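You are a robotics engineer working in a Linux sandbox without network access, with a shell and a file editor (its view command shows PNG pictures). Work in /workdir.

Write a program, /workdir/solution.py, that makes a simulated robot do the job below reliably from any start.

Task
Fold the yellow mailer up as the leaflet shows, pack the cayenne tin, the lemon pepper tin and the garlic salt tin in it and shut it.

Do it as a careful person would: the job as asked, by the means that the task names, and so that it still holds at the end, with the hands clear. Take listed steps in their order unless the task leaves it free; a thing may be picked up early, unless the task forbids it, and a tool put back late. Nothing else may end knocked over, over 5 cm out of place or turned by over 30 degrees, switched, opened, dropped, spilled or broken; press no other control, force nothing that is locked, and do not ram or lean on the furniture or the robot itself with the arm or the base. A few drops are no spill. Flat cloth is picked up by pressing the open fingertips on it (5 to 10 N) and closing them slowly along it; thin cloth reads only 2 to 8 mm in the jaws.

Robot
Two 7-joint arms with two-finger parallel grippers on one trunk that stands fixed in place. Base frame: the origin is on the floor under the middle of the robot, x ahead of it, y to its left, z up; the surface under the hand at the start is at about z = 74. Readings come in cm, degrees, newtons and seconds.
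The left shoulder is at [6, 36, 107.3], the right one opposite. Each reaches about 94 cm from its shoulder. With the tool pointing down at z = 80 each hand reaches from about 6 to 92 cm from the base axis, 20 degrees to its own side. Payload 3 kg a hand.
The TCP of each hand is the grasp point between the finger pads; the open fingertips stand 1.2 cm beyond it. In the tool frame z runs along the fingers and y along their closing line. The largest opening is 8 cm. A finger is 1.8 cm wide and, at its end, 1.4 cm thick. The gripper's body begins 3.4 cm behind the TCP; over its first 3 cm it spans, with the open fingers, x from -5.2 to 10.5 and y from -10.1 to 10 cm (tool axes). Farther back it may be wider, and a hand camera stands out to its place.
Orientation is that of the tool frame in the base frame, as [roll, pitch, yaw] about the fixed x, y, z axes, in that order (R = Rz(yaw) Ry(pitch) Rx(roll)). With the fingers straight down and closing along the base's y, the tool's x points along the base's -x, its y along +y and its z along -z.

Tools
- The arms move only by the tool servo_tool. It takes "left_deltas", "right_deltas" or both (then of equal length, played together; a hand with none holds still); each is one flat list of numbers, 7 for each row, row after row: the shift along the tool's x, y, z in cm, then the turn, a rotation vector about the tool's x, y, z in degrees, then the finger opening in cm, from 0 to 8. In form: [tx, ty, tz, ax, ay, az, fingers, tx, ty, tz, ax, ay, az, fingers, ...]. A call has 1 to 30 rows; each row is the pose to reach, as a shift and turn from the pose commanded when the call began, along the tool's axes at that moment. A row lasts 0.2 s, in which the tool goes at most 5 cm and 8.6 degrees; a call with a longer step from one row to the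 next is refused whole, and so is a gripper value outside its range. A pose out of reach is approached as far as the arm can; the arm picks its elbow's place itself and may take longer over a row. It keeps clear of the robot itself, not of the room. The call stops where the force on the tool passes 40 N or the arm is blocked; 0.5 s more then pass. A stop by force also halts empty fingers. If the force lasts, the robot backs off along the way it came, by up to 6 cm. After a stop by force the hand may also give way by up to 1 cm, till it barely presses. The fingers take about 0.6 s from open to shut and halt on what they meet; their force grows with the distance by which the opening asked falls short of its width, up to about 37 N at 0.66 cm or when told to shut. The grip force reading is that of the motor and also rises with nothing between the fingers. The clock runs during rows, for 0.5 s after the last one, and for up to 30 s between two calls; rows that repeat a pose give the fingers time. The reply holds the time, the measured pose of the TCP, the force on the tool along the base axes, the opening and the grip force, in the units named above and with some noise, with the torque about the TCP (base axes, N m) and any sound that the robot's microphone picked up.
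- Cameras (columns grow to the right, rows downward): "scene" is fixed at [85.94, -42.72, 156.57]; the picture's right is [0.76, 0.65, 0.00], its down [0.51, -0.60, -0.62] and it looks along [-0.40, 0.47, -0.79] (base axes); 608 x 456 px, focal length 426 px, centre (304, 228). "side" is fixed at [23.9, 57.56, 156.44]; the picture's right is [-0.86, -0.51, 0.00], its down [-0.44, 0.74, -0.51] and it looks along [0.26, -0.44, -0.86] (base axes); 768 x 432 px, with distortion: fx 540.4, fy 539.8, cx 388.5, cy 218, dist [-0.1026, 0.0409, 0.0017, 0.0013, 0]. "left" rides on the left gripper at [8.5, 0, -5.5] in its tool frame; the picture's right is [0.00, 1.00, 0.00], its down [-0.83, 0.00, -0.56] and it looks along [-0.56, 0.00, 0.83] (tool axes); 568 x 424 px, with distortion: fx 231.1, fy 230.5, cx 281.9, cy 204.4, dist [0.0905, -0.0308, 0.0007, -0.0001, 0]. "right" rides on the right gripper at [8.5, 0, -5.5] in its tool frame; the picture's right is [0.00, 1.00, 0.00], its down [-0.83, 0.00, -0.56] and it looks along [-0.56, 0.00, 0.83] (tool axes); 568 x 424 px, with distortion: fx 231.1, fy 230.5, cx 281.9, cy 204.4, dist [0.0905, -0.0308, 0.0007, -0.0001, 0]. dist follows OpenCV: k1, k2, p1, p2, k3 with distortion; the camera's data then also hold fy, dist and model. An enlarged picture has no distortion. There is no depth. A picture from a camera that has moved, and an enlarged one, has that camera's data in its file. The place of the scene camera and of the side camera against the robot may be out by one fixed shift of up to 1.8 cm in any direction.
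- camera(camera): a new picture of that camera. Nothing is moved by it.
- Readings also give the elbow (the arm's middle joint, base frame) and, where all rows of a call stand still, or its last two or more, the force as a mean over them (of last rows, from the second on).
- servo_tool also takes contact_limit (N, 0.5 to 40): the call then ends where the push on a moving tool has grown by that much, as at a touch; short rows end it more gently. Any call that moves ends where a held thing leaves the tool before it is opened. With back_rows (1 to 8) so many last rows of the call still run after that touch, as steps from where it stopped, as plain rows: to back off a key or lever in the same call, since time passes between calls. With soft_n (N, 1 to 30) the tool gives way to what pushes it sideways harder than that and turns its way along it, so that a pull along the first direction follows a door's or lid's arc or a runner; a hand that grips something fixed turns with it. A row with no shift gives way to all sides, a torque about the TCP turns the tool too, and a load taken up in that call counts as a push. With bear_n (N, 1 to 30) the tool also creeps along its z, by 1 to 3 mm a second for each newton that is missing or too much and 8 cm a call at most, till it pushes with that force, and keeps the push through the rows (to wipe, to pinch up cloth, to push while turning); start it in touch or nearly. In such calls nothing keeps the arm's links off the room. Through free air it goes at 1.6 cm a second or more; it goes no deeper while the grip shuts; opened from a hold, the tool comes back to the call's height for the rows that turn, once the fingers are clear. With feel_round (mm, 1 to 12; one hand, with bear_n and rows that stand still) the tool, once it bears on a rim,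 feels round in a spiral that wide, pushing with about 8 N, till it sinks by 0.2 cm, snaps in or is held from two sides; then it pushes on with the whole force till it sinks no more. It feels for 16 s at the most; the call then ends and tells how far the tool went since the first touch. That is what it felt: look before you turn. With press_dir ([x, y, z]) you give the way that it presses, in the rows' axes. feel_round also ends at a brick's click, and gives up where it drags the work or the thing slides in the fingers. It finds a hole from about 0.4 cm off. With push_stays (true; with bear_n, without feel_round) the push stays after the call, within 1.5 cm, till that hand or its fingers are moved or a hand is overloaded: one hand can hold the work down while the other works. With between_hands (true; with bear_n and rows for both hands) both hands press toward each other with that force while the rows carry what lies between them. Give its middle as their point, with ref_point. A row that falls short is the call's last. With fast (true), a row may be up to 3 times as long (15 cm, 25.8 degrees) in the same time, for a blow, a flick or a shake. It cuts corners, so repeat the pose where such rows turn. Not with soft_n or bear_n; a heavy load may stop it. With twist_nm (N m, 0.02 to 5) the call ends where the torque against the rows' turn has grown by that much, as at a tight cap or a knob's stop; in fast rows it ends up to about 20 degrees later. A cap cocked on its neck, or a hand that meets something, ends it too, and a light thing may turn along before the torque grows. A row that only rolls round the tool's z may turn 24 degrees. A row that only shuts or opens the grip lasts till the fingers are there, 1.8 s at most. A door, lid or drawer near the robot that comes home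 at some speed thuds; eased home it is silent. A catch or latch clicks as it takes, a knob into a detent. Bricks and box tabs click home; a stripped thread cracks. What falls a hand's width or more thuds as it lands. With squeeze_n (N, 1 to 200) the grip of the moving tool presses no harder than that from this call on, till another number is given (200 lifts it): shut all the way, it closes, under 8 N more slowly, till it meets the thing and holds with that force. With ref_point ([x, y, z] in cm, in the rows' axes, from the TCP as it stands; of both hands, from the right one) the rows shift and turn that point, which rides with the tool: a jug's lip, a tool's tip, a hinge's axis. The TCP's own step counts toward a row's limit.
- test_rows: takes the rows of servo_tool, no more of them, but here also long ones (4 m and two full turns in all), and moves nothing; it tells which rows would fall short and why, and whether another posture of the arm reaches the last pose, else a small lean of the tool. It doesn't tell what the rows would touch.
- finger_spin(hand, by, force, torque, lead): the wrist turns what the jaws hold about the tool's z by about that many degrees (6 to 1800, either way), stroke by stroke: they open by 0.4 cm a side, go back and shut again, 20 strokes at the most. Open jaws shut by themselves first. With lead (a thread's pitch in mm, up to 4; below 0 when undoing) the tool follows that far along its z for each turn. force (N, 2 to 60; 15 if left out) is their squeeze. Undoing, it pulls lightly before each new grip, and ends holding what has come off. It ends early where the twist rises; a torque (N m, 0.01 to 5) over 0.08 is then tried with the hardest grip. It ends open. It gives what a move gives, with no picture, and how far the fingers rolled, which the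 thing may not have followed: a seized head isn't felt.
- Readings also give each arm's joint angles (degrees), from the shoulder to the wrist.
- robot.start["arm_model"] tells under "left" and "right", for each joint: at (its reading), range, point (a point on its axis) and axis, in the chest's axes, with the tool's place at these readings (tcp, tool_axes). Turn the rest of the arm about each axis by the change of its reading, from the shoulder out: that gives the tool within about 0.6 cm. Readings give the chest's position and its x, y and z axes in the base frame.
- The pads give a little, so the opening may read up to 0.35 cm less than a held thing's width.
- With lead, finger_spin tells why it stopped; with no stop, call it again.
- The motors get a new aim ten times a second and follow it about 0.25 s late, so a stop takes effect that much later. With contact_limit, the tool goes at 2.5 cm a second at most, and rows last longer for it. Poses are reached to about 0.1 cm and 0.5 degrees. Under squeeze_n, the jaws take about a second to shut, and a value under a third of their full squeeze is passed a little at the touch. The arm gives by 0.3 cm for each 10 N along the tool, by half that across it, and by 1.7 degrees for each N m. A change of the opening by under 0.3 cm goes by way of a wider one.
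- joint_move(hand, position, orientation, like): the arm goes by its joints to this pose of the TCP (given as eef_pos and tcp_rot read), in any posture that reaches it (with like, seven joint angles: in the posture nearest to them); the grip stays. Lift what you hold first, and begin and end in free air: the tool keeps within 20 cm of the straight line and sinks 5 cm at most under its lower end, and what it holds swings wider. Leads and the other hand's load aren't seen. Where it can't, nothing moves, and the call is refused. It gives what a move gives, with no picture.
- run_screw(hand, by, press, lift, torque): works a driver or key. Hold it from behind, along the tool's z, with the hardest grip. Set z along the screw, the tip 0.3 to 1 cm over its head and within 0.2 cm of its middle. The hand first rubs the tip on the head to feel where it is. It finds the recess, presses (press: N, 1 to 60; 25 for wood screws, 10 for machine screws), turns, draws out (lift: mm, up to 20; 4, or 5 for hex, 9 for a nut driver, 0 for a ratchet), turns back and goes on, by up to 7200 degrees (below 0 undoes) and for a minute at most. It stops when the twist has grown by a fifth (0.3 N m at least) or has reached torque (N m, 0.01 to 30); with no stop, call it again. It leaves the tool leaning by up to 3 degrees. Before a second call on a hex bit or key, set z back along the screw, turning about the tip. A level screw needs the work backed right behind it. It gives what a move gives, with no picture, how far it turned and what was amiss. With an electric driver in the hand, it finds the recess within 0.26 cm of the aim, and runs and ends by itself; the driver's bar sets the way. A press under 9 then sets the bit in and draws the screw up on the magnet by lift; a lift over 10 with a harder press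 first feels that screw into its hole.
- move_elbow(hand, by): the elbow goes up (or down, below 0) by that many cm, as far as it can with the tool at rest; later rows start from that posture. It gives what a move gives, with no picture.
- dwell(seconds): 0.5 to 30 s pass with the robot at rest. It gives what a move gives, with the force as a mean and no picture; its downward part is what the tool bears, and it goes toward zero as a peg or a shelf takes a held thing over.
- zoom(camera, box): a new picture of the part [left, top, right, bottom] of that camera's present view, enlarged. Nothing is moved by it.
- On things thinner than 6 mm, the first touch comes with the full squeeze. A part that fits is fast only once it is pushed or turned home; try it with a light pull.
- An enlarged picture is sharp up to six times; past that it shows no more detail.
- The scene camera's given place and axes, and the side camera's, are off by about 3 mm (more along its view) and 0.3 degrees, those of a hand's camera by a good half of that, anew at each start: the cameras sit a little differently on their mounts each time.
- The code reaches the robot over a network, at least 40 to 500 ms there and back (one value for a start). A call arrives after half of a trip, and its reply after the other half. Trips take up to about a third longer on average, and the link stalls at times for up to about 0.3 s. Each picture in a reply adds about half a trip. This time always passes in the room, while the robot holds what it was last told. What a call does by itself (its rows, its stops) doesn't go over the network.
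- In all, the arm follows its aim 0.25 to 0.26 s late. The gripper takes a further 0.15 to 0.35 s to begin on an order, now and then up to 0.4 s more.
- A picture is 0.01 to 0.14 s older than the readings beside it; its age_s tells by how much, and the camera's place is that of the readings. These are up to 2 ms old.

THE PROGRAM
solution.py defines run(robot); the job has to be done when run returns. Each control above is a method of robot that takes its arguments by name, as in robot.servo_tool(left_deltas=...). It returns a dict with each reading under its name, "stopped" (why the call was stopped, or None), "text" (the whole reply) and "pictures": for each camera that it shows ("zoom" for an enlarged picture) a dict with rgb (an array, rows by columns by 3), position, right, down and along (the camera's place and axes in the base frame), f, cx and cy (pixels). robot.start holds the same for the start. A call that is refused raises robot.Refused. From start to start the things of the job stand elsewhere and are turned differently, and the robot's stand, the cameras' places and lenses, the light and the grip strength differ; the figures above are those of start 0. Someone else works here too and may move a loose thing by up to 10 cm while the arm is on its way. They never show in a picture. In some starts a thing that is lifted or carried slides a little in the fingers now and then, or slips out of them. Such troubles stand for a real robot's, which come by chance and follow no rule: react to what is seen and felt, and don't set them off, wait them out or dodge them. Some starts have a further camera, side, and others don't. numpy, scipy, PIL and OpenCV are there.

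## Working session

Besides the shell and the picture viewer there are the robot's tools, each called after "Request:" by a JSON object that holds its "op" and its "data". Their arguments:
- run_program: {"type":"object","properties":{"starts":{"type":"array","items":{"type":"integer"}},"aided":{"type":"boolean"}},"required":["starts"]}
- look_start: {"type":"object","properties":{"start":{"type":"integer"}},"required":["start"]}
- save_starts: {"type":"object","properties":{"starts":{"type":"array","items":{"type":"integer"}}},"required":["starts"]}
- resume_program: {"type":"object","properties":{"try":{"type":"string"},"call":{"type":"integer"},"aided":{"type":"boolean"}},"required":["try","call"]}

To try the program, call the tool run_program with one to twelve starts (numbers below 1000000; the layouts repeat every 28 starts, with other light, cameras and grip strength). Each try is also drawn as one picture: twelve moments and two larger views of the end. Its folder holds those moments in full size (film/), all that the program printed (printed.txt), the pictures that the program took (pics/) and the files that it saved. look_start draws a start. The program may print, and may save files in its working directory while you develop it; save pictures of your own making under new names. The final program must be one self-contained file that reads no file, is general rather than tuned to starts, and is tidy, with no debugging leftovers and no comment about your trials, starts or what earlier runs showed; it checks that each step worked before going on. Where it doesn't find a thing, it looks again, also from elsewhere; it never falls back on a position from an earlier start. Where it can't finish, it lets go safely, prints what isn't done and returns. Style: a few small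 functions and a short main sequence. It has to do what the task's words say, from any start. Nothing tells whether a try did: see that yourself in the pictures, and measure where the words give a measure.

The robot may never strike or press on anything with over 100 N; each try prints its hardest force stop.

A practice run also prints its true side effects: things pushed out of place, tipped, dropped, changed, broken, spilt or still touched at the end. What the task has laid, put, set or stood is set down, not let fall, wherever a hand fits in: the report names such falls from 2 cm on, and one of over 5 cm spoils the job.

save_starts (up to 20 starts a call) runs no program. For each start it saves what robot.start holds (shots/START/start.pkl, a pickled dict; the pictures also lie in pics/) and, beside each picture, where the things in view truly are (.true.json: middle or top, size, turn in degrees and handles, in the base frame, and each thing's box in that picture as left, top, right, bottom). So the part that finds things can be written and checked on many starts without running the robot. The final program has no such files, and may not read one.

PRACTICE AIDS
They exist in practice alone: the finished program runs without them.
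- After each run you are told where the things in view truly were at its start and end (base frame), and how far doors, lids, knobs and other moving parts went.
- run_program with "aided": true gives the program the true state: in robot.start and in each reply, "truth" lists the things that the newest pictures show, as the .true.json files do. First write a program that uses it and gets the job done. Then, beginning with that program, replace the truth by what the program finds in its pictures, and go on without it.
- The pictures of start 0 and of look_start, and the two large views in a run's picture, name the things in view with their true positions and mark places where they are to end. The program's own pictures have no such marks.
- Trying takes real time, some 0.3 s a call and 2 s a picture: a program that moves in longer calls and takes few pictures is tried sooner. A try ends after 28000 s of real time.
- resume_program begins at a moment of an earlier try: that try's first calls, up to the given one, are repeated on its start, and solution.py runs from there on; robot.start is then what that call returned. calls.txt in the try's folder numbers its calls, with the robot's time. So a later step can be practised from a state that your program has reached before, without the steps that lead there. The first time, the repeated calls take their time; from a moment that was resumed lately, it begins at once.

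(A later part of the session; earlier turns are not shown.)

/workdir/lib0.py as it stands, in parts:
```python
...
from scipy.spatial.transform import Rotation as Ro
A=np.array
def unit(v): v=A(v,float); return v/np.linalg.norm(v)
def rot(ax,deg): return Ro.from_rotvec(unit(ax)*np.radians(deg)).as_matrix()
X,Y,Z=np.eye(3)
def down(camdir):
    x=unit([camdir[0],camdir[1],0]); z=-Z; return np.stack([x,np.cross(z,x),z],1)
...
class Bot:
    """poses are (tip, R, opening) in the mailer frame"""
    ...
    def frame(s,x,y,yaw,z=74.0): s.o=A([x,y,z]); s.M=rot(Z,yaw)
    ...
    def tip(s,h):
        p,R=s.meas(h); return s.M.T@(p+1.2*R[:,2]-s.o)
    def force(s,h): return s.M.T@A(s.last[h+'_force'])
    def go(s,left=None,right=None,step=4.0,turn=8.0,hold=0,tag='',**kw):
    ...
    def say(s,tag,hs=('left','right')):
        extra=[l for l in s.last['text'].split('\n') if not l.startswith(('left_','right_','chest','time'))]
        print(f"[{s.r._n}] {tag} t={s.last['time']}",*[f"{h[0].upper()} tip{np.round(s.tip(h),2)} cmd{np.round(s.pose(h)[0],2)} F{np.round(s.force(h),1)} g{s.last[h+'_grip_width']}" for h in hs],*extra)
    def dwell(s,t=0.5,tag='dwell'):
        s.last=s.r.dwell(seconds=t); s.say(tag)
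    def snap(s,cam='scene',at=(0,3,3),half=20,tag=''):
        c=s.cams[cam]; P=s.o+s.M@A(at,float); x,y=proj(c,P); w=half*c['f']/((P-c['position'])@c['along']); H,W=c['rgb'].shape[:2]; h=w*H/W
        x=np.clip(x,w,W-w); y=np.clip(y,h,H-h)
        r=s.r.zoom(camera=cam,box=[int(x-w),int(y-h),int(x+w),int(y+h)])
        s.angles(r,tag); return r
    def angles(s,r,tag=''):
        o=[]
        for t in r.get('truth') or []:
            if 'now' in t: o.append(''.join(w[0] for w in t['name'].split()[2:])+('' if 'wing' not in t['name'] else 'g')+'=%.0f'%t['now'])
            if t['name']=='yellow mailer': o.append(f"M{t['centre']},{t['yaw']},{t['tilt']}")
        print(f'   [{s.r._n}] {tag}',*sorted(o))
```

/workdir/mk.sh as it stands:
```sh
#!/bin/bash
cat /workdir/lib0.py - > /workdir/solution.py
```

View /workdir/pics/a.jpg

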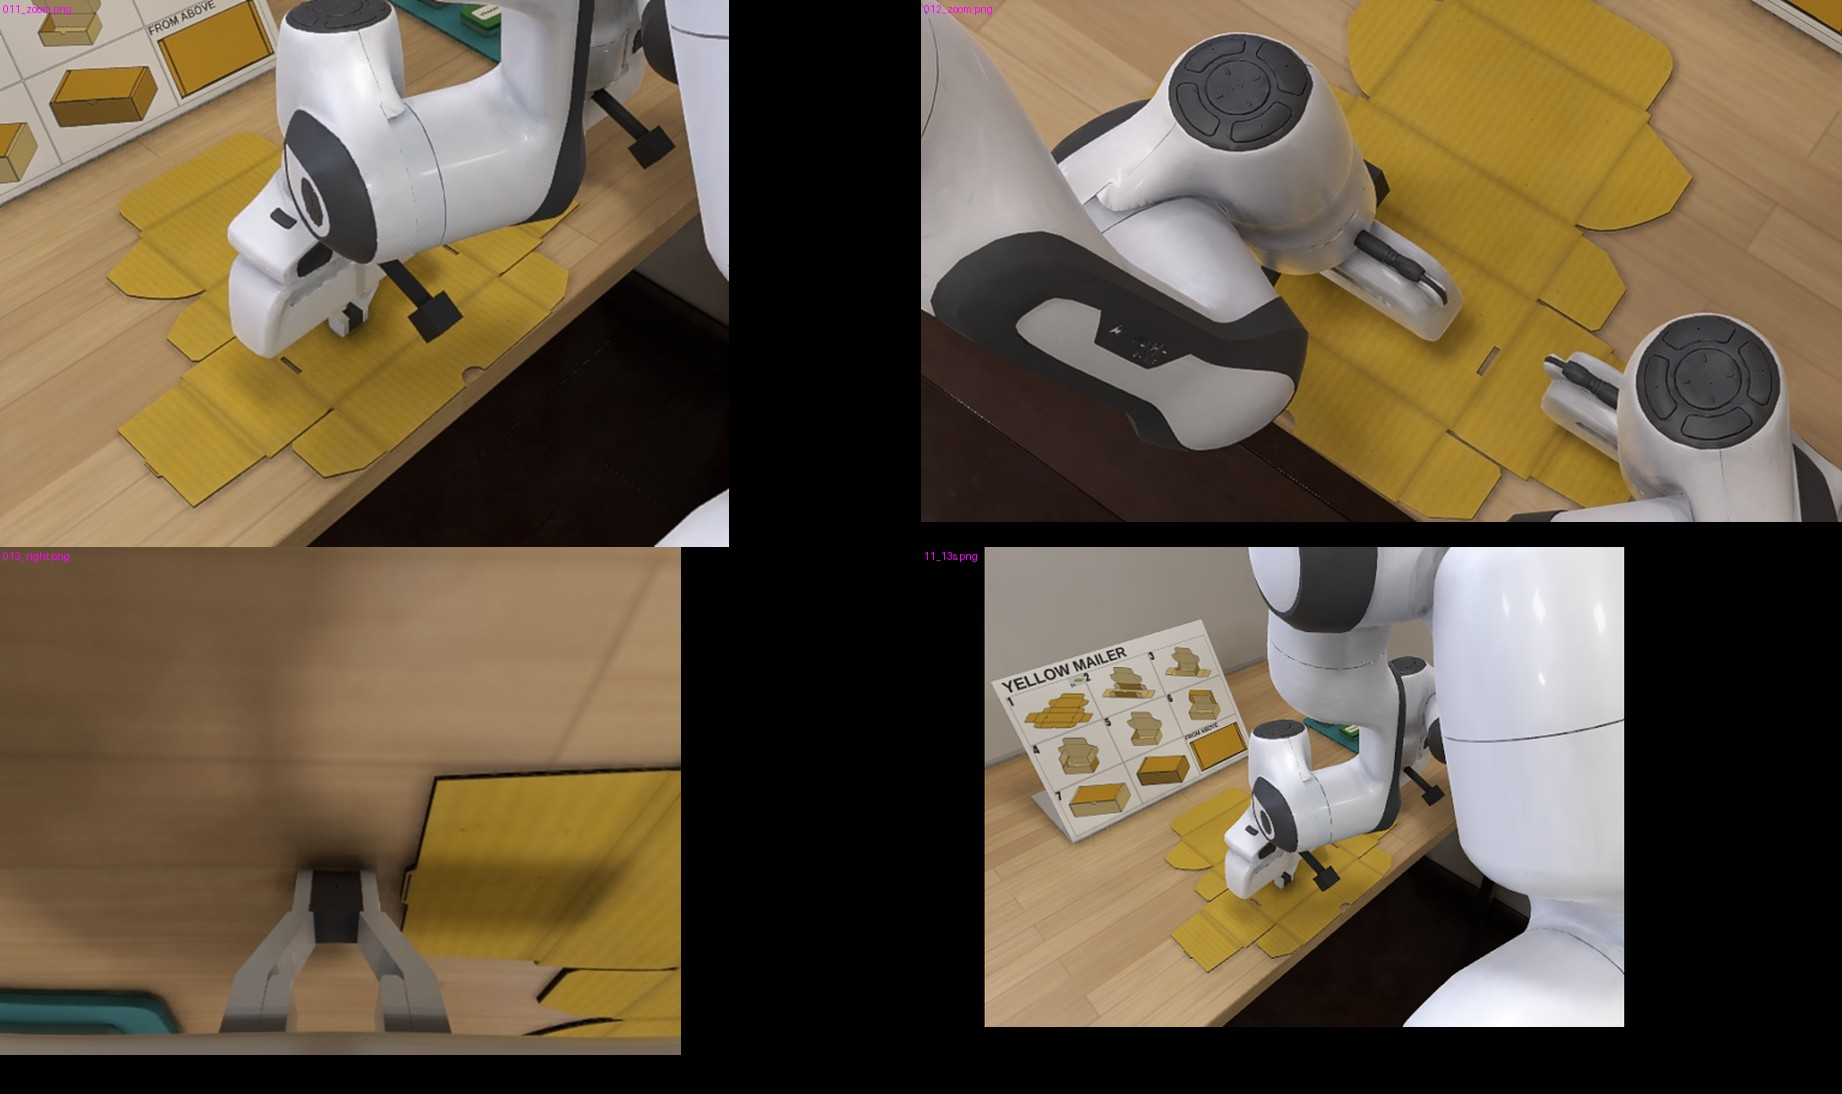

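```bash
cd /workdir; python3 - <<'E'
s=open('lib0.py').read()
s=s.replace("if not l.startswith(('left_','right_','chest','time'))]","if not l.startswith(('left','right','chest','time'))]\n        extra=[e[:70] for e in extra]")
s=s.replace("A=np.array\n","A=np.array\nnp.set_printoptions(suppress=True)\n")
s=s.replace("    def dwell(s,","        if s.verbose: s.angles(s.last)\n    verbose=False\n    def dwell(s,")
s=s.replace("        print(f'   [{s.r._n}] {tag}',*sorted(o))","        print(f'   [{s.r._n}] {tag}',*sorted(x for x in o if not x.endswith(('=0','=-0'))))")
open('lib0.py','w').write(s)
E
./mk.sh <<'E'
def arc(c,r,a,off=0.9):
    # finger (vertical, face toward -u) pushing a flap hinged at u=c
    return (c+r*np.cos(np.radians(a))+off,-7.5,r*np.sin(np.radians(a)))
def run(robot):
    b=Bot(robot); b.frame(50.3,18.9,-89)
    RL=down([-1,0,0]); RR=down([1,0,0])
    b.go(left=((-2,-4,10),RL,0),right=((20,-7.5,10),RR,0),tag='above')
    b.go(left=((-2,-4,1),),right=((16,-7.5,1),),tag='near')
    b.go(left=((-2,-4,-0.2),),right=((16,-7.5,0.05),),step=0.3,hold=2,tag='press')
    b.snap(at=(12,-6,2),half=15); b.snap('side',at=(12,-6,2),half=15)
    b.verbose=True
    b.go(right=((14,-7.5,0.05),),step=0.2,contact_limit=3,tag='edge')
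    b.dwell()
    u=b.tip('right')[0]
    b.go(right=((u-0.2,-7.5,0.05),),hold=3,tag='push')
    for z in (0.5,1,1.5,2):
        b.go(right=((u-0.2-(4.75-np.sqrt(4.75**2-z*z)),-7.5,z),),step=0.25,hold=3,tag='lift')
    robot.camera(camera='right')
    b.snap(at=(12,-6,2),half=15); b.snap('side',at=(12,-6,2),half=15)
E
```

```text
(no output)
```

Request:
{"op": "run_program", "data": {"starts": [12], "aided": true}}

```text
start 12: the program ran to its end; ended at 18 s after 15 calls; force stops 0; side effects: fry mailer is still touched; fry mailer front is still touched; picture: runs/006_start12/film.png
truly, at the start (base frame, cm): yellow mailer middle [50.3, 18.9, 74.1], turned -89.0 degrees; cayenne tin middle [80.7, -22.1, 75.6], turned 90.0 degrees; yellow mailer inside top [50.7, 18.9, 74.3], turned -89.0 degrees; lemon pepper tin middle [72.2, -21.7, 75.6], turned 85.0 degrees; garlic salt tin middle [63.7, -21.3, 75.6], turned 91.0 degrees; small teal board middle [72.2, -21.7, 74.4], turned 87.0 degrees; yellow mailer back wall middle [58.5, 19.0, 74.1], turned to -0.0 degrees (shut 90.0, open 0.0); yellow mailer lid middle [66.4, 19.1, 74.1], turned to -0.0 degrees (shut 90.0, open 0.0); yellow mailer right back ear middle [58.5, 7.3, 74.1], turned to 0.0 degrees (shut 90.0, open 0.0); yellow mailer left back ear middle [58.1, 30.7, 74.1], turned to 0.0 degrees (shut 90.0, open 0.0); yellow mailer right lid wing middle [66.6, 8.3, 74.1], turned to 0.0 degrees (shut 90.0, open 0.0); yellow mailer left lid wing middle [66.2, 30.0, 74.1], turned to 0.0 degrees (shut 90.0, open 0.0); yellow mailer right outer wall middle [50.6, 6.1, 74.1], turned to -0.0 degrees (shut 90.0, open 0.0); yellow mailer left outer wall middle [50.1, 31.7, 74.1],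 turned to -0.0 degrees (shut 90.0, open 0.0); yellow mailer tuck flap middle [74.0, 19.3, 74.1], turned to -0.0 degrees (shut 90.0, open 0.0); yellow mailer front wall middle [42.3, 18.7, 74.1], turned to 0.0 degrees (shut 90.0, open 0.0)
truly, at the end (base frame, cm): yellow mailer middle [50.4, 19.0, 74.2], turned -89.0 degrees; cayenne tin middle [80.7, -22.1, 75.6], turned 90.0 degrees; yellow mailer inside top [50.8, 19.0, 74.3], turned -89.0 degrees; lemon pepper tin middle [72.2, -21.7, 75.6], turned 85.0 degrees; garlic salt tin middle [63.7, -21.3, 75.6], turned 91.0 degrees; yellow mailer right front ear middle [42.5, 7.2, 74.2], turned to 0.5 degrees (shut 90.0, open 0.0); yellow mailer front wall middle [42.3, 18.9, 74.2], turned to 0.0 degrees (shut 90.0, open 0.0); yellow mailer right wall top middle [50.5, 2.9, 74.2], turned to -0.0 degrees (shut 90.0, open 0.0); yellow mailer right outer wall middle [50.5, 6.2, 74.2], turned to 0.0 degrees (shut 90.0, open 0.0); yellow mailer right inner wall middle [50.6, -0.3, 74.2], turned to -0.0 degrees (shut 90.0, open 0.0); yellow mailer left front ear middle [42.3, 30.7, 74.2], turned to 0.0 degrees (shut 90.0, open 0.0); yellow mailer left outer wall middle [50.3, 31.8, 74.2], turned to 0.0 degrees (shut 90.0, open 0.0); yellow mailer back wall middle [58.5, 19.1, 74.2], turned to -0.0 degrees (shut 90.0, open 0.0); yellow mailer left wall top middle [50.2, 35.1, 74.2], turned to -0.0 degrees (shut 90.0, open 0.0); yellow mailer left back ear middle [58.2, 30.8, 74.2], turned to 0.0 degrees (shut 90.0, open 0.0); yellow mailer right back ear middle [58.5, 7.4, 74.2], turned to 0.0 degrees (shut 90.0, open 0.0)
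truly, parts that move: yellow mailer back wall turns from 90 (shut) to 0 (open) degrees: -0 at the start, -0 to -0 on the way, -0 at the end; yellow mailer lid turns from 90 (shut) to 0 (open) degrees: -0 at the start, -0 to -0 on the way, -0 at the end; yellow mailer right back ear turns from 90 (shut) to 0 (open) degrees: 0 at the start, 0 to 0 on the way, 0 at the end; yellow mailer left back ear turns from 90 (shut) to 0 (open) degrees: 0 at the start, 0 to 0 on the way, 0 at the end; yellow mailer right lid wing turns from 90 (shut) to 0 (open) degrees: 0 at the start, 0 to 0 on the way, 0 at the end; yellow mailer left lid wing turns from 90 (shut) to 0 (open) degrees: 0 at the start, 0 to 0 on the way, 0 at the end; yellow mailer right outer wall turns from 90 (shut) to 0 (open) degrees: -0 at the start, -0 to -0 on the way, 0 at the end; yellow mailer left outer wall turns from 90 (shut) to 0 (open) degrees: -0 at the start, -0 to -0 on the way, 0 at the end
[2] above t=3.1 L tip[-2.03 -4.04  9.97] cmd[-2. -4. 10.] F[-0.5 -0.4 -0.2] g0.0 R tip[19.95 -7.56 10.14] cmd[20.  -7.5 10. ] F[-0.6 -0.5 -0.1] g0.01
[3] near t=4.2 L tip[-1.94 -4.    1.  ] cmd[-2. -4.  1.] F[ 0.6 -0.3  0.3] g0.0 R tip[15.97 -7.46  1.04] cmd[16.  -7.5  1. ] F[-0.4 -0.6  0.7] g0.01
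[4] press t=6.0 L tip[-1.99 -4.01  0.33] cmd[-2.  -4.  -0.2] F[-1.7 -3.2 13.5] g0.0 R tip[16.03 -7.51  0.11] cmd[16.   -7.5   0.05] F[-0.3 -0.7  0. ] g0.01
   [5]  M[50.3, 18.9, 74.1],-89.0,0
   [6]  M[50.3, 18.9, 74.1],-89.0,0
[7] edge t=8.1 R tip[15.12 -7.49  0.04] cmd[15.12 -7.49  0.04] F[ 0.4  0.2 -0.3] g0.01 stopped in row 7 (right hand): the force on the tool changed by as muc
   [7]  M[50.4, 18.9, 74.1],-89.0,0
[8] dwell t=9.1 L tip[-1.99 -4.02  0.34] cmd[-2.  -4.  -0.2] F[ 0.7 -0.6  0.4] g0.0 R tip[15.14 -7.49  0.03] cmd[15.12 -7.49  0.04] F[0.5 0.7 0.4] g0.01
   [8]  M[50.4, 18.9, 74.1],-89.0,0
[9] push t=10.5 R tip[15.02 -7.5   0.04] cmd[14.94 -7.5   0.05] F[ 0.6 -0.1 -0.1] g0.01
   [9]  M[50.4, 19.0, 74.1],-89.0,0
[10] lift t=12.0 R tip[14.96 -7.56  0.45] cmd[14.92 -7.5   0.5 ] F[-0.8  0.8  0.6] g0.01
   [10]  M[50.4, 19.0, 74.1],-89.0,0
[11] lift t=13.8 R tip[14.89 -7.5   0.99] cmd[14.84 -7.5   1.  ] F[ 0.5  1.3 -0.2] g0.01
   [11]  M[50.4, 19.0, 74.2],-89.0,0
[12] lift t=15.5 R tip[14.72 -7.52  1.52] cmd[14.7 -7.5  1.5] F[-0.2 -0.4  0.2] g0.01
   [12]  M[50.4, 19.0, 74.2],-89.0,0
[13] lift t=17.3 R tip[14.54 -7.51  2.03] cmd[14.5 -7.5  2. ] F[ 0.7  0.9 -0.1] g0.01
   [13]  M[50.4, 19.0, 74.2],-89.0,0
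   [15]  M[50.4, 19.0, 74.2],-89.0,0
   [16]  M[50.4, 19.0, 74.2],-89.0,0
```

```bash
cd /workdir; ./mk.sh <<'E'
def run(robot):
    b=Bot(robot); b.frame(50.3,18.9,-89)
    RL=down([-1,0,0]); RR=down([1,0,0])
    b.go(left=((-2,-4,10),RL,0),right=((20,-7.5,10),RR,0),tag='above')
    b.go(left=((-2,-4,0.8),),right=((16,-7.5,1),),tag='near')
    b.go(left=((-2,-4,0.8),),hold=6,bear_n=20,push_stays=True,tag='press')
    print(b.last['text'].split('\n')[-3:])
    b.go(right=((16,-7.5,0.05),),step=0.3,hold=2,tag='down')
    b.snap(at=(12,-6,2),half=15)
    b.verbose=True
    b.go(right=((14,-7.5,0.05),),step=0.2,contact_limit=3,tag='edge')
    b.dwell()
    u=b.tip('right')[0]
    b.go(right=((u-0.3,-7.5,0.05),),hold=3,tag='push')
    for z in (0.5,1,1.5,2):
        b.go(right=((u-0.3-(4.75-np.sqrt(4.75**2-z*z)),-7.5,z),),step=0.25,hold=3,tag='lift')
    b.dwell()
    robot.camera(camera='right')
    b.snap(at=(12,-6,2),half=15); b.snap('side',at=(12,-6,2),half=15)
E
```

```text
(no output)
```

Request:
{"op": "run_program", "data": {"starts": [12], "aided": true}}

```text
start 12: the program ran to its end; ended at 19 s after 16 calls; force stops 1, the hardest at 40 N; side effects: none; picture: runs/007_start12/film.png
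truly, at the start (base frame, cm): yellow mailer middle [50.3, 18.9, 74.1], turned -89.0 degrees; cayenne tin middle [80.7, -22.1, 75.6], turned 90.0 degrees; yellow mailer inside top [50.7, 18.9, 74.3], turned -89.0 degrees; lemon pepper tin middle [72.2, -21.7, 75.6], turned 85.0 degrees; garlic salt tin middle [63.7, -21.3, 75.6], turned 91.0 degrees; small teal board middle [72.2, -21.7, 74.4], turned 87.0 degrees; yellow mailer back wall middle [58.5, 19.0, 74.1], turned to -0.0 degrees (shut 90.0, open 0.0); yellow mailer lid middle [66.4, 19.1, 74.1], turned to -0.0 degrees (shut 90.0, open 0.0); yellow mailer right back ear middle [58.5, 7.3, 74.1], turned to 0.0 degrees (shut 90.0, open 0.0); yellow mailer left back ear middle [58.1, 30.7, 74.1], turned to 0.0 degrees (shut 90.0, open 0.0); yellow mailer right lid wing middle [66.6, 8.3, 74.1], turned to 0.0 degrees (shut 90.0, open 0.0); yellow mailer left lid wing middle [66.2, 30.0, 74.1], turned to 0.0 degrees (shut 90.0, open 0.0); yellow mailer right outer wall middle [50.6, 6.1, 74.1], turned to -0.0 degrees (shut 90.0, open 0.0); yellow mailer left outer wall middle [50.1, 31.7, 74.1], turned to -0.0 degrees (shut 90.0, open 0.0); yellow mailer tuck flap middle [74.0, 19.3, 74.1], turned to -0.0 degrees (shut 90.0, open 0.0); yellow mailer front wall middle [42.3, 18.7, 74.1], turned to 0.0 degrees (shut 90.0, open 0.0)
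truly, at the end (base frame, cm): yellow mailer middle [50.3, 18.9, 74.1], turned -89.0 degrees; cayenne tin middle [80.7, -22.1, 75.6], turned 90.0 degrees; yellow mailer inside top [50.7, 18.9, 74.3], turned -89.0 degrees; lemon pepper tin middle [72.2, -21.7, 75.6], turned 85.0 degrees; garlic salt tin middle [63.7, -21.3, 75.6], turned 91.0 degrees; yellow mailer right front ear middle [42.6, 7.0, 74.2], turned to 0.0 degrees (shut 90.0, open 0.0); yellow mailer front wall middle [42.3, 18.7, 74.2], turned to 0.0 degrees (shut 90.0, open 0.0); yellow mailer right wall top middle [50.6, 2.8, 74.2], turned to -0.0 degrees (shut 90.0, open 0.0); yellow mailer right outer wall middle [50.6, 6.1, 74.2], turned to 0.0 degrees (shut 90.0, open 0.0); yellow mailer right inner wall middle [50.7, -0.4, 74.2], turned to -0.0 degrees (shut 90.0, open 0.0); yellow mailer left front ear middle [42.2, 30.5, 74.2], turned to 0.0 degrees (shut 90.0, open 0.0); yellow mailer left outer wall middle [50.1, 31.7, 74.2], turned to 0.0 degrees (shut 90.0, open 0.0); yellow mailer back wall middle [58.5, 19.0, 74.1], turned to -0.0 degrees (shut 90.0, open 0.0); yellow mailer left wall top middle [50.1, 35.0, 74.2], turned to -0.0 degrees (shut 90.0, open 0.0); yellow mailer left back ear middle [58.1, 30.7, 74.2], turned to 0.0 degrees (shut 90.0, open 0.0); yellow mailer right back ear middle [58.5, 7.3, 74.2], turned to 0.0 degrees (shut 90.0, open 0.0)
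truly, parts that move: yellow mailer back wall turns from 90 (shut) to 0 (open) degrees: -0 at the start, -0 to -0 on the way, -0 at the end; yellow mailer lid turns from 90 (shut) to 0 (open) degrees: -0 at the start, -0 to -0 on the way, -0 at the end; yellow mailer right back ear turns from 90 (shut) to 0 (open) degrees: 0 at the start, 0 to 0 on the way, 0 at the end; yellow mailer left back ear turns from 90 (shut) to 0 (open) degrees: 0 at the start, 0 to 0 on the way, 0 at the end; yellow mailer right lid wing turns from 90 (shut) to 0 (open) degrees: 0 at the start, 0 to 0 on the way, 0 at the end; yellow mailer left lid wing turns from 90 (shut) to 0 (open) degrees: 0 at the start, 0 to 0 on the way, 0 at the end; yellow mailer right outer wall turns from 90 (shut) to 0 (open) degrees: -0 at the start, -0 to -0 on the way, 0 at the end; yellow mailer left outer wall turns from 90 (shut) to 0 (open) degrees: -0 at the start, -0 to -0 on the way, 0 at the end
 above t=3.1 L tip[-2.06 -4.08  9.98] cmd[-2. -4. 10.] F[-0.5 -0.3 -0.3] g0.0 R tip[19.96 -7.59 10.1 ] cmd[20.  -7.5 10. ] F[-0.6 -0.7 -0.3] g0.01
[3] near t=4.2 L tip[-1.93 -4.03  0.8 ] cmd[-2.  -4.   0.8] F[ 0.6 -1.5 -0.4] g0.0 R tip[15.97 -7.42  1.05] cmd[16.  -7.5  1. ] F[-0.2 -0.3  0.4] g0.01
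[4] press t=5.2 L tip[-1.99 -4.05  0.35] cmd[-1.99 -4.05  0.35] F[-0.2  1.7 -0.4] g0.13 stops so far: 1, the hardest at 40 N stopped in row 3 (left hand): the force on the tool passed its limit a
['chest axes: [[1.0, 0.0, -0.0001], [0.0, 1.0, 0.0], [0.0001, 0.0, 1.0]]', 'stops so far: 1, the hardest at 40 N', 'stopped in row 3 (left hand): the force on the tool passed its limit at 40 N (the readings are from after the stop); the commanded pose is now the measured one']
[5] down t=7.0 R tip[16.02 -7.39  0.13] cmd[16.   -7.5   0.05] F[0.2 1.4 0.7] g0.01 stops so far: 1, the hardest at 40 N
   [6]  M[50.3, 18.9, 74.1],-89.0,0
[7] edge t=8.4 R tip[15.65 -7.45  0.05] cmd[15.65 -7.45  0.05] F[ 0.2 -0.8 -0.1] g0.01 stops so far: 1, the hardest at 40 N stopped in row 4 (right hand): the force on the tool changed by as muc
   [7]  M[50.3, 18.9, 74.1],-89.0,0
[8] dwell t=9.4 L tip[-1.99 -4.04  0.36] cmd[-1.99 -4.05  0.35] F[ 0.1  1.  -1. ] g0.0 R tip[15.64 -7.46  0.05] cmd[15.65 -7.45  0.05] F[-0.7  0.7 -0.5] g0.01 stops so far: 1, the hardest at 40 N
   [8]  M[50.3, 18.9, 74.1],-89.0,0
[9] push t=10.8 R tip[15.32 -7.5   0.07] cmd[15.34 -7.5   0.05] F[0.3 0.6 0.3] g0.01 stops so far: 1, the hardest at 40 N
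   [9]  M[50.3, 18.9, 74.1],-89.0,0
[10] lift t=12.3 R tip[15.3  -7.53  0.5 ] cmd[15.31 -7.5   0.5 ] F[ 0.7 -0.2  0.4] g0.01 stops so far: 1, the hardest at 40 N
   [10]  M[50.3, 18.9, 74.1],-89.0,0
[11] lift t=14.1 R tip[15.31 -7.49  1.07] cmd[15.23 -7.5   1.  ] F[0.2 0.2 0.5] g0.01 stops so far: 1, the hardest at 40 N
   [11]  M[50.3, 18.9, 74.1],-89.0,0
[12] lift t=15.9 R tip[15.1  -7.51  1.55] cmd[15.1 -7.5  1.5] F[ 0.1 -0.1  0.7] g0.01 stops so far: 1, the hardest at 40 N
   [12]  M[50.3, 18.9, 74.1],-89.0,0
[13] lift t=17.6 R tip[14.92 -7.48  2.07] cmd[14.9 -7.5  2. ] F[-0.5 -0.1 -0.9] g0.01 stops so far: 1, the hardest at 40 N
   [13]  M[50.3, 18.9, 74.1],-89.0,0
[14] dwell t=18.7 L tip[-1.98 -4.05  0.36] cmd[-1.99 -4.05  0.35] F[ 0.2 -0.5  0.1] g0.0 R tip[14.92 -7.48  2.07] cmd[14.9 -7.5  2. ] F[ 0.1 -0.   0.1] g0.01 stops so far: 1, the hardest at 40 N
   [14]  M[50.3, 18.9, 74.1],-89.0,0
   [16]  M[50.3, 18.9, 74.1],-89.0,0
   [17]  M[50.3, 18.9, 74.1],-89.0,0
```

```bash
cd /workdir; sed -i "s/'chest','time'))\]/'chest','time','stops so'))]/" lib0.py; ./mk.sh <<'E'
def run(robot):
    b=Bot(robot); b.frame(50.3,18.9,-89)
    RL=down([-1,0,0]); RR=down([1,0,0])
    b.go(left=((-2,-4,10),RL,0),right=((20,-7.5,10),RR,0),tag='above')
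    b.go(left=((-2,-4,0.8),),right=((16,-7.5,1),),tag='near')
    L=((-2,-4,-0.4),)
    b.go(left=L,step=0.3,hold=2,tag='press')
    b.dwell()
    b.go(right=((16,-7.5,0.05),),step=0.3,hold=2,tag='down')
    b.dwell()
    b.snap(at=(12,-6,2),half=15)
    b.verbose=True
    u=15.15
    b.go(left=L,right=((u-0.3,-7.5,0.05),),step=0.3,hold=3,tag='push')
    for z in (0.5,1,1.5,2):
        b.go(left=L,right=((u-0.3-(4.75-np.sqrt(4.75**2-z*z)),-7.5,z),),step=0.25,hold=3,tag='lift')
    b.dwell()
    robot.camera(camera='right')
    b.snap(at=(12,-6,2),half=15)
E
```

```text
(no output)
```

Request:
{"op": "run_program", "data": {"starts": [12], "aided": true}}

```text
start 12: the program ran to its end; ended at 20 s after 15 calls; force stops 0; side effects: fry mailer is still touched; fry mailer front is still touched; fry mailer right front ear is still touched; picture: runs/008_start12/film.png
truly, at the start (base frame, cm): yellow mailer middle [50.3, 18.9, 74.1], turned -89.0 degrees; cayenne tin middle [80.7, -22.1, 75.6], turned 90.0 degrees; yellow mailer inside top [50.7, 18.9, 74.3], turned -89.0 degrees; lemon pepper tin middle [72.2, -21.7, 75.6], turned 85.0 degrees; garlic salt tin middle [63.7, -21.3, 75.6], turned 91.0 degrees; small teal board middle [72.2, -21.7, 74.4], turned 87.0 degrees; yellow mailer back wall middle [58.5, 19.0, 74.1], turned to -0.0 degrees (shut 90.0, open 0.0); yellow mailer lid middle [66.4, 19.1, 74.1], turned to -0.0 degrees (shut 90.0, open 0.0); yellow mailer right back ear middle [58.5, 7.3, 74.1], turned to 0.0 degrees (shut 90.0, open 0.0); yellow mailer left back ear middle [58.1, 30.7, 74.1], turned to 0.0 degrees (shut 90.0, open 0.0); yellow mailer right lid wing middle [66.6, 8.3, 74.1], turned to 0.0 degrees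 (shut 90.0, open 0.0); yellow mailer left lid wing middle [66.2, 30.0, 74.1], turned to 0.0 degrees (shut 90.0, open 0.0); yellow mailer right outer wall middle [50.6, 6.1, 74.1], turned to -0.0 degrees (shut 90.0, open 0.0); yellow mailer left outer wall middle [50.1, 31.7, 74.1], turned to -0.0 degrees (shut 90.0, open 0.0); yellow mailer tuck flap middle [74.0, 19.3, 74.1], turned to -0.0 degrees (shut 90.0, open 0.0); yellow mailer front wall middle [42.3, 18.7, 74.1], turned to 0.0 degrees (shut 90.0, open 0.0)
truly, at the end (base frame, cm): yellow mailer middle [50.4, 18.9, 74.1], turned -89.0 degrees; cayenne tin middle [80.7, -22.1, 75.6], turned 90.0 degrees; yellow mailer inside top [50.8, 18.9, 74.3], turned -89.0 degrees; lemon pepper tin middle [72.2, -21.7, 75.6], turned 85.0 degrees; garlic salt tin middle [63.7, -21.3, 75.6], turned 91.0 degrees; yellow mailer right front ear middle [42.6, 7.2, 75.0], turned to 23.4 degrees (shut 90.0, open 0.0); yellow mailer front wall middle [42.3, 18.8, 74.1], turned to 0.0 degrees (shut 90.0, open 0.0); yellow mailer right wall top middle [50.6, 2.8, 74.2], turned to -0.0 degrees (shut 90.0, open 0.0); yellow mailer right outer wall middle [50.6, 6.1, 74.2], turned to 0.0 degrees (shut 90.0, open 0.0); yellow mailer right inner wall middle [50.7, -0.4, 74.2], turned to -0.0 degrees (shut 90.0, open 0.0); yellow mailer left front ear middle [42.3, 30.5, 74.2], turned to 0.0 degrees (shut 90.0, open 0.0); yellow mailer left outer wall middle [50.2, 31.7, 74.2], turned to 0.0 degrees (shut 90.0, open 0.0); yellow mailer back wall middle [58.5, 19.0, 74.2], turned to -0.0 degrees (shut 90.0, open 0.0); yellow mailer left wall top middle [50.2, 35.0, 74.2], turned to -0.0 degrees (shut 90.0, open 0.0); yellow mailer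 left back ear middle [58.2, 30.7, 74.2], turned to 0.0 degrees (shut 90.0, open 0.0); yellow mailer right back ear middle [58.5, 7.3, 74.2], turned to -0.0 degrees (shut 90.0, open 0.0)
truly, parts that move: yellow mailer back wall turns from 90 (shut) to 0 (open) degrees: -0 at the start, -0 to -0 on the way, -0 at the end; yellow mailer lid turns from 90 (shut) to 0 (open) degrees: -0 at the start, -0 to -0 on the way, -0 at the end; yellow mailer right back ear turns from 90 (shut) to 0 (open) degrees: 0 at the start, 0 to 0 on the way, -0 at the end; yellow mailer left back ear turns from 90 (shut) to 0 (open) degrees: 0 at the start, 0 to 0 on the way, 0 at the end; yellow mailer right lid wing turns from 90 (shut) to 0 (open) degrees: 0 at the start, 0 to 0 on the way, 0 at the end; yellow mailer left lid wing turns from 90 (shut) to 0 (open) degrees: 0 at the start, 0 to 0 on the way, 0 at the end; yellow mailer right outer wall turns from 90 (shut) to 0 (open) degrees: -0 at the start, -0 to -0 on the way, 0 at the end; yellow mailer left outer wall turns from 90 (shut) to 0 (open) degrees: -0 at the start, -0 to -0 on the way, 0 at the end
[2] above t=3.1 L tip[-2.03 -4.04  9.97] cmd[-2. -4. 10.] F[-0.5 -0.4 -0.2] g0.0 R tip[19.95 -7.56 10.14] cmd[20.  -7.5 10. ] F[-0.6 -0.5 -0.1] g0.01
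[3] near t=4.2 L tip[-1.97 -3.96  0.76] cmd[-2.  -4.   0.8] F[ 0.3 -0.2  0.3] g0.0 R tip[16.   -7.49  1.04] cmd[16.  -7.5  1. ] F[-0.4 -0.5  0.6] g0.01
[4] press t=6.0 L tip[-2.01 -3.96  0.32] cmd[-2.  -4.  -0.4] F[-2.4 -4.9 18.9] g0.0
[5] dwell t=7.0 L tip[-2.01 -3.95  0.32] cmd[-2.  -4.  -0.4] F[-2.3 -6.  19.1] g0.0 R tip[16.01 -7.53  1.04] cmd[16.  -7.5  1. ] F[-0.7  0.5 -0.8] g0.01
[6] down t=8.8 R tip[15.99 -7.53  0.11] cmd[16.   -7.5   0.05] F[-0.1 -0.8 -0.8] g0.01
[7] dwell t=9.8 L tip[-2.01 -3.95  0.32] cmd[-2.  -4.  -0.4] F[-3.1 -5.1 18.4] g0.0 R tip[15.99 -7.52  0.11] cmd[16.   -7.5   0.05] F[ 0.6 -1.   0.5] g0.01
   [8]  M[50.4, 18.9, 74.1],-89.0,0
[9] push t=11.9 L tip[-2.01 -3.94  0.32] cmd[-2.  -4.  -0.4] F[-3.2 -5.3 19. ] g0.0 R tip[15.14 -7.48  0.05] cmd[14.85 -7.5   0.05] F[ 5.3 -1.8  1.1] g0.01
   [9]  M[50.4, 18.9, 74.1],-89.0,0
[10] lift t=13.4 L tip[-2.01 -3.93  0.32] cmd[-2.  -4.  -0.4] F[-2.2 -5.6 18.5] g0.0 R tip[15.12 -7.49  0.39] cmd[14.82 -7.5   0.5 ] F[ 6.7  1.8 -0.3] g0.01
   [10]  M[50.4, 18.9, 74.1],-89.0,0 rfe=4
[11] lift t=15.2 L tip[-2.02 -3.93  0.32] cmd[-2.  -4.  -0.4] F[-2.5 -3.9 18.4] g0.0 R tip[15.06 -7.48  0.98] cmd[14.74 -7.5   1.  ] F[6.  0.4 1.2] g0.01
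   [11]  M[50.4, 18.9, 74.1],-89.0,0 rfe=11
[12] lift t=16.9 L tip[-2.03 -3.92  0.32] cmd[-2.  -4.  -0.4] F[-2.3 -4.2 17.4] g0.0 R tip[14.95 -7.46  1.45] cmd[14.61 -7.5   1.5 ] F[ 7.5 -1.   1.8] g0.01
   [12]  M[50.4, 18.9, 74.1],-89.0,0 rfe=17
[13] lift t=18.7 L tip[-2.03 -3.91  0.32] cmd[-2.  -4.  -0.4] F[-2.7 -4.2 18.7] g0.0 R tip[14.78 -7.48  1.94] cmd[14.41 -7.5   2.  ] F[ 9.7 -1.   2.1] g0.01
   [13]  M[50.4, 18.9, 74.1],-89.0,0 rfe=23
[14] dwell t=19.7 L tip[-2.03 -3.91  0.32] cmd[-2.  -4.  -0.4] F[-3.1 -3.2 18.8] g0.0 R tip[14.77 -7.48  1.94] cmd[14.41 -7.5   2.  ] F[ 8.5 -0.   2.2] g0.01
   [14]  M[50.4, 18.9, 74.1],-89.0,0 rfe=23
   [16]  M[50.4, 18.9, 74.1],-89.0,0 rfe=23
```

```bash
cd /workdir; ./mk.sh <<'E'
def run(robot):
    b=Bot(robot); b.frame(50.3,18.9,-89)
    RL=down([-1,0,0]); RR=down([1,0,0])
    b.go(left=((-2,-4,10),RL,0),right=((20,-7.5,10),RR,0))
    b.go(left=((-2,-4,0.8),),right=((16,-7.5,1),))
    b.go(left=((-2,-4,-0.3),),right=((16,-7.5,0.05),),step=0.3)
    b.snap(at=(12,-6,2),half=15)
    b.say=lambda tag,hs=0: tag and print(tag,np.round(b.tip('right'),2),np.round(b.force('right'),1),[t['now'] for t in b.last['truth'] if 'right front ear' in t['name']],b.last['stopped'])
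    c=9.5;r=4.55
    b.go(right=[((c+0.9+r*np.cos(a),-7.5,0.05+r*np.sin(a)*0.8),) for a in np.radians(np.arange(0,46,5))],step=0.4,tag='arc')
    h=2.6
    for a in (45,60,75,90,105,120,135):
        u=c+0.9+0.14/np.sin(np.radians(a))+((h-0.14)/np.tan(np.radians(a)) if a>=90 else 4.75*np.cos(np.radians(a)))
        b.go(right=((u,-7.5,h),),step=0.7,hold=5,tag='fold %d'%a)
        b.go(right=((15.5,-7.5,h if a>60 else 1),),step=1.5,hold=2,tag='   back')
    for t in (1,3,10,20): b.dwell(t)
    b.snap(at=(12,-6,2),half=15)
E
```

```text
(no output)
```

Request:
{"op": "run_program", "data": {"starts": [12], "aided": true}}

```text
start 12: the program ran to its end; ended at 76 s after 24 calls; force stops 1, the hardest at 40 N; side effects: fry mailer is still touched; fry mailer front is still touched; picture: runs/009_start12/film.png
truly, at the start (base frame, cm): yellow mailer middle [50.3, 18.9, 74.1], turned -89.0 degrees; cayenne tin middle [80.7, -22.1, 75.6], turned 90.0 degrees; yellow mailer inside top [50.7, 18.9, 74.3], turned -89.0 degrees; lemon pepper tin middle [72.2, -21.7, 75.6], turned 85.0 degrees; garlic salt tin middle [63.7, -21.3, 75.6], turned 91.0 degrees; small teal board middle [72.2, -21.7, 74.4], turned 87.0 degrees; yellow mailer back wall middle [58.5, 19.0, 74.1], turned to -0.0 degrees (shut 90.0, open 0.0); yellow mailer lid middle [66.4, 19.1, 74.1], turned to -0.0 degrees (shut 90.0, open 0.0); yellow mailer right back ear middle [58.5, 7.3, 74.1], turned to 0.0 degrees (shut 90.0, open 0.0); yellow mailer left back ear middle [58.1, 30.7, 74.1], turned to 0.0 degrees (shut 90.0, open 0.0); yellow mailer right lid wing middle [66.6, 8.3, 74.1], turned to 0.0 degrees (shut 90.0, open 0.0); yellow mailer left lid wing middle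 [66.2, 30.0, 74.1], turned to 0.0 degrees (shut 90.0, open 0.0); yellow mailer right outer wall middle [50.6, 6.1, 74.1], turned to -0.0 degrees (shut 90.0, open 0.0); yellow mailer left outer wall middle [50.1, 31.7, 74.1], turned to -0.0 degrees (shut 90.0, open 0.0); yellow mailer tuck flap middle [74.0, 19.3, 74.1], turned to -0.0 degrees (shut 90.0, open 0.0); yellow mailer front wall middle [42.3, 18.7, 74.1], turned to 0.0 degrees (shut 90.0, open 0.0)
truly, at the end (base frame, cm): yellow mailer middle [50.8, 19.7, 74.2], turned -90.0 degrees; cayenne tin middle [80.7, -22.1, 75.6], turned 90.0 degrees; yellow mailer inside top [51.2, 19.7, 74.3], turned -90.0 degrees; lemon pepper tin middle [72.2, -21.7, 75.6], turned 85.0 degrees; garlic salt tin middle [63.7, -21.3, 75.6], turned 91.0 degrees; yellow mailer front wall middle [42.8, 19.7, 74.2], turned to 0.0 degrees (shut 90.0, open 0.0); yellow mailer right front ear middle [42.9, 8.0, 74.8], turned to 15.8 degrees (shut 90.0, open 0.0); yellow mailer right wall top middle [50.9, 3.6, 74.2], turned to -0.1 degrees (shut 90.0, open 0.0); yellow mailer right inner wall middle [50.9, 0.4, 74.2], turned to -0.0 degrees (shut 90.0, open 0.0); yellow mailer right outer wall middle [50.8, 6.9, 74.2], turned to 0.4 degrees (shut 90.0, open 0.0); yellow mailer left front ear middle [42.9, 31.4, 74.2], turned to 0.0 degrees (shut 90.0, open 0.0); yellow mailer left outer wall middle [50.8, 32.5, 74.2], turned to 0.0 degrees (shut 90.0, open 0.0); yellow mailer back wall middle [59.0, 19.7, 74.2], turned to -0.0 degrees (shut 90.0, open 0.0); yellow mailer left wall top middle [50.8, 35.7, 74.2], turned to -0.0 degrees (shut 90.0, open 0.0); yellow mailer left back ear middle [58.8, 31.4, 74.2], turned to 0.0 degrees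 (shut 90.0, open 0.0); yellow mailer right back ear middle [58.8, 7.9, 74.2], turned to 0.0 degrees (shut 90.0, open 0.0)
truly, parts that move: yellow mailer back wall turns from 90 (shut) to 0 (open) degrees: -0 at the start, -0 to -0 on the way, -0 at the end; yellow mailer lid turns from 90 (shut) to 0 (open) degrees: -0 at the start, -0 to -0 on the way, -0 at the end; yellow mailer right back ear turns from 90 (shut) to 0 (open) degrees: 0 at the start, 0 to 0 on the way, 0 at the end; yellow mailer left back ear turns from 90 (shut) to 0 (open) degrees: 0 at the start, 0 to 0 on the way, 0 at the end; yellow mailer right lid wing turns from 90 (shut) to 0 (open) degrees: 0 at the start, 0 to 0 on the way, 0 at the end; yellow mailer left lid wing turns from 90 (shut) to 0 (open) degrees: 0 at the start, 0 to 0 on the way, 0 at the end; yellow mailer right outer wall turns from 90 (shut) to 0 (open) degrees: -0 at the start, -0 to 0.9 on the way, 0.4 at the end; yellow mailer left outer wall turns from 90 (shut) to 0 (open) degrees: -0 at the start, -0 to 0.2 on the way, 0 at the end
[2]  t=3.2 L tip[-2.04 -4.05  9.99] cmd[-2. -4. 10.] F[-0.4 -0.2 -0.1] g0.0 R tip[19.92 -7.59 10.13] cmd[20.  -7.5 10. ] F[-0.3 -0.5 -0.1] g0.01
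[3]  t=4.4 L tip[-1.97 -4.01  0.83] cmd[-2.  -4.   0.8] F[ 0.4 -0.2  0.6] g0.0 R tip[15.99 -7.46  1.09] cmd[16.  -7.5  1. ] F[ 0.2  0.2 -0.2] g0.01
[4]  t=5.8 L tip[-2.01 -4.    0.31] cmd[-2.  -4.  -0.3] F[-2.7 -5.9 17. ] g0.0 R tip[16.02 -7.52  0.1 ] cmd[16.   -7.5   0.05] F[-0.3 -0.7  0. ] g0.01
   [5]  M[50.4, 18.9, 74.1],-89.0,0
arc [14.18 -7.49  2.81] [15.9 -4.   8.2] [34.6] None
fold 45 [14.22 -7.45  2.72] [ 9.5 -2.   4.5] [33.5] None
   back [15.47 -7.54  1.03] [-0.1 -0.1  0.6] [14.2] None
fold 60 [13.6  -7.44  2.98] [19.7 -3.7 13.5] [34.8] None
   back [15.43 -7.49  1.01] [0.  0.5 0.5] [15.9] None
fold 75 [14.01 -7.54  1.96] [-0.5 -1.   0. ] [15.9] stopped in row 5 (left hand): the force on the tool passed its limit at 40 N (the readings are from after the stop); the commanded pose is now the measured one
   back [15.52 -7.38  2.53] [0.1 0.3 0.3] [15.8] None
fold 90 [10.65 -7.41  2.49] [ 0.2 -0.5 -0.9] [15.8] None
   back [15.62 -7.44  2.49] [ 1.1 -0.1 -0.7] [15.8] None
fold 105 [10.01 -7.44  2.51] [-0.6  0.4  0.5] [15.8] None
   back [15.57 -7.36  2.61] [0.4 0.3 0.9] [15.8] None
fold 120 [ 9.26 -7.44  2.57] [0.3 0.8 0.4] [15.8] None
   back [15.58 -7.45  2.55] [-0.1  0.7  0.3] [15.8] None
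fold 135 [ 8.24 -7.43  2.58] [ 0.1 -0.4  0.5] [15.8] None
   back [15.59 -7.35  2.52] [1.2 0.4 0.4] [15.8] None
dwell [15.6  -7.35  2.51] [-0.7  0.1  0.2] [15.8] None
dwell [15.6  -7.35  2.51] [ 0.1  0.5 -0.3] [15.8] None
dwell [15.6  -7.35  2.51] [-0.3 -1.3 -0.1] [15.8] None
dwell [15.6  -7.35  2.51] [-0.7  0.4  0. ] [15.8] None
   [25]  M[50.8, 19.7, 74.2],-90.0,0 rfe=16
```

```bash
cd /workdir; ./mk.sh <<'E'
def run(robot):
    b=Bot(robot); b.frame(50.3,18.9,-89)
    RL=down([-1,0,0]); RR=down([1,0,0])
    b.go(left=((-2,-4,10),RL,0),right=((20,-7.5,10),RR,0))
    b.go(left=((-2,-4,0.8),),right=((16,-7.5,1),))
    b.go(left=((-2,-4,-0.3),),right=((16,-7.5,0.05),),step=0.3)
    b.snap(at=(12,-6,2),half=15)
    b.say=lambda tag,hs=0: tag and print(tag,np.round(b.tip('right'),2),np.round(b.force('right'),1),[t['now'] for t in b.last['truth'] if 'right front ear' in t['name']],b.last['stopped'])
    c=9.5;r=4.5
    b.go(right=[((c+0.9+r*np.cos(a),-7.5,0.05+r*np.sin(a)),) for a in np.radians(np.arange(0,71,5))],step=0.5,tag='arc')
    b.go(right=[((14.5,-7.5,4.2),),((14.5,-7.5,2.6),)],step=1,tag='  back')
    h=2.6
    for a in (75,90,105,120,135):
        u=c+0.9+0.14/np.sin(np.radians(a))+((h-0.14)/np.tan(np.radians(a)) if a>=90 else 4.75*np.cos(np.radians(a)))
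        b.go(right=((u,-7.5,h),),step=0.7,hold=5,tag='fold %d'%a)
        b.go(right=((15,-7.5,h),),step=1.5,hold=2,tag='   back')
    b.dwell(5)
    b.snap(at=(12,-6,2),half=15)
    robot.camera(camera='right')
E
```

```text
(no output)
```

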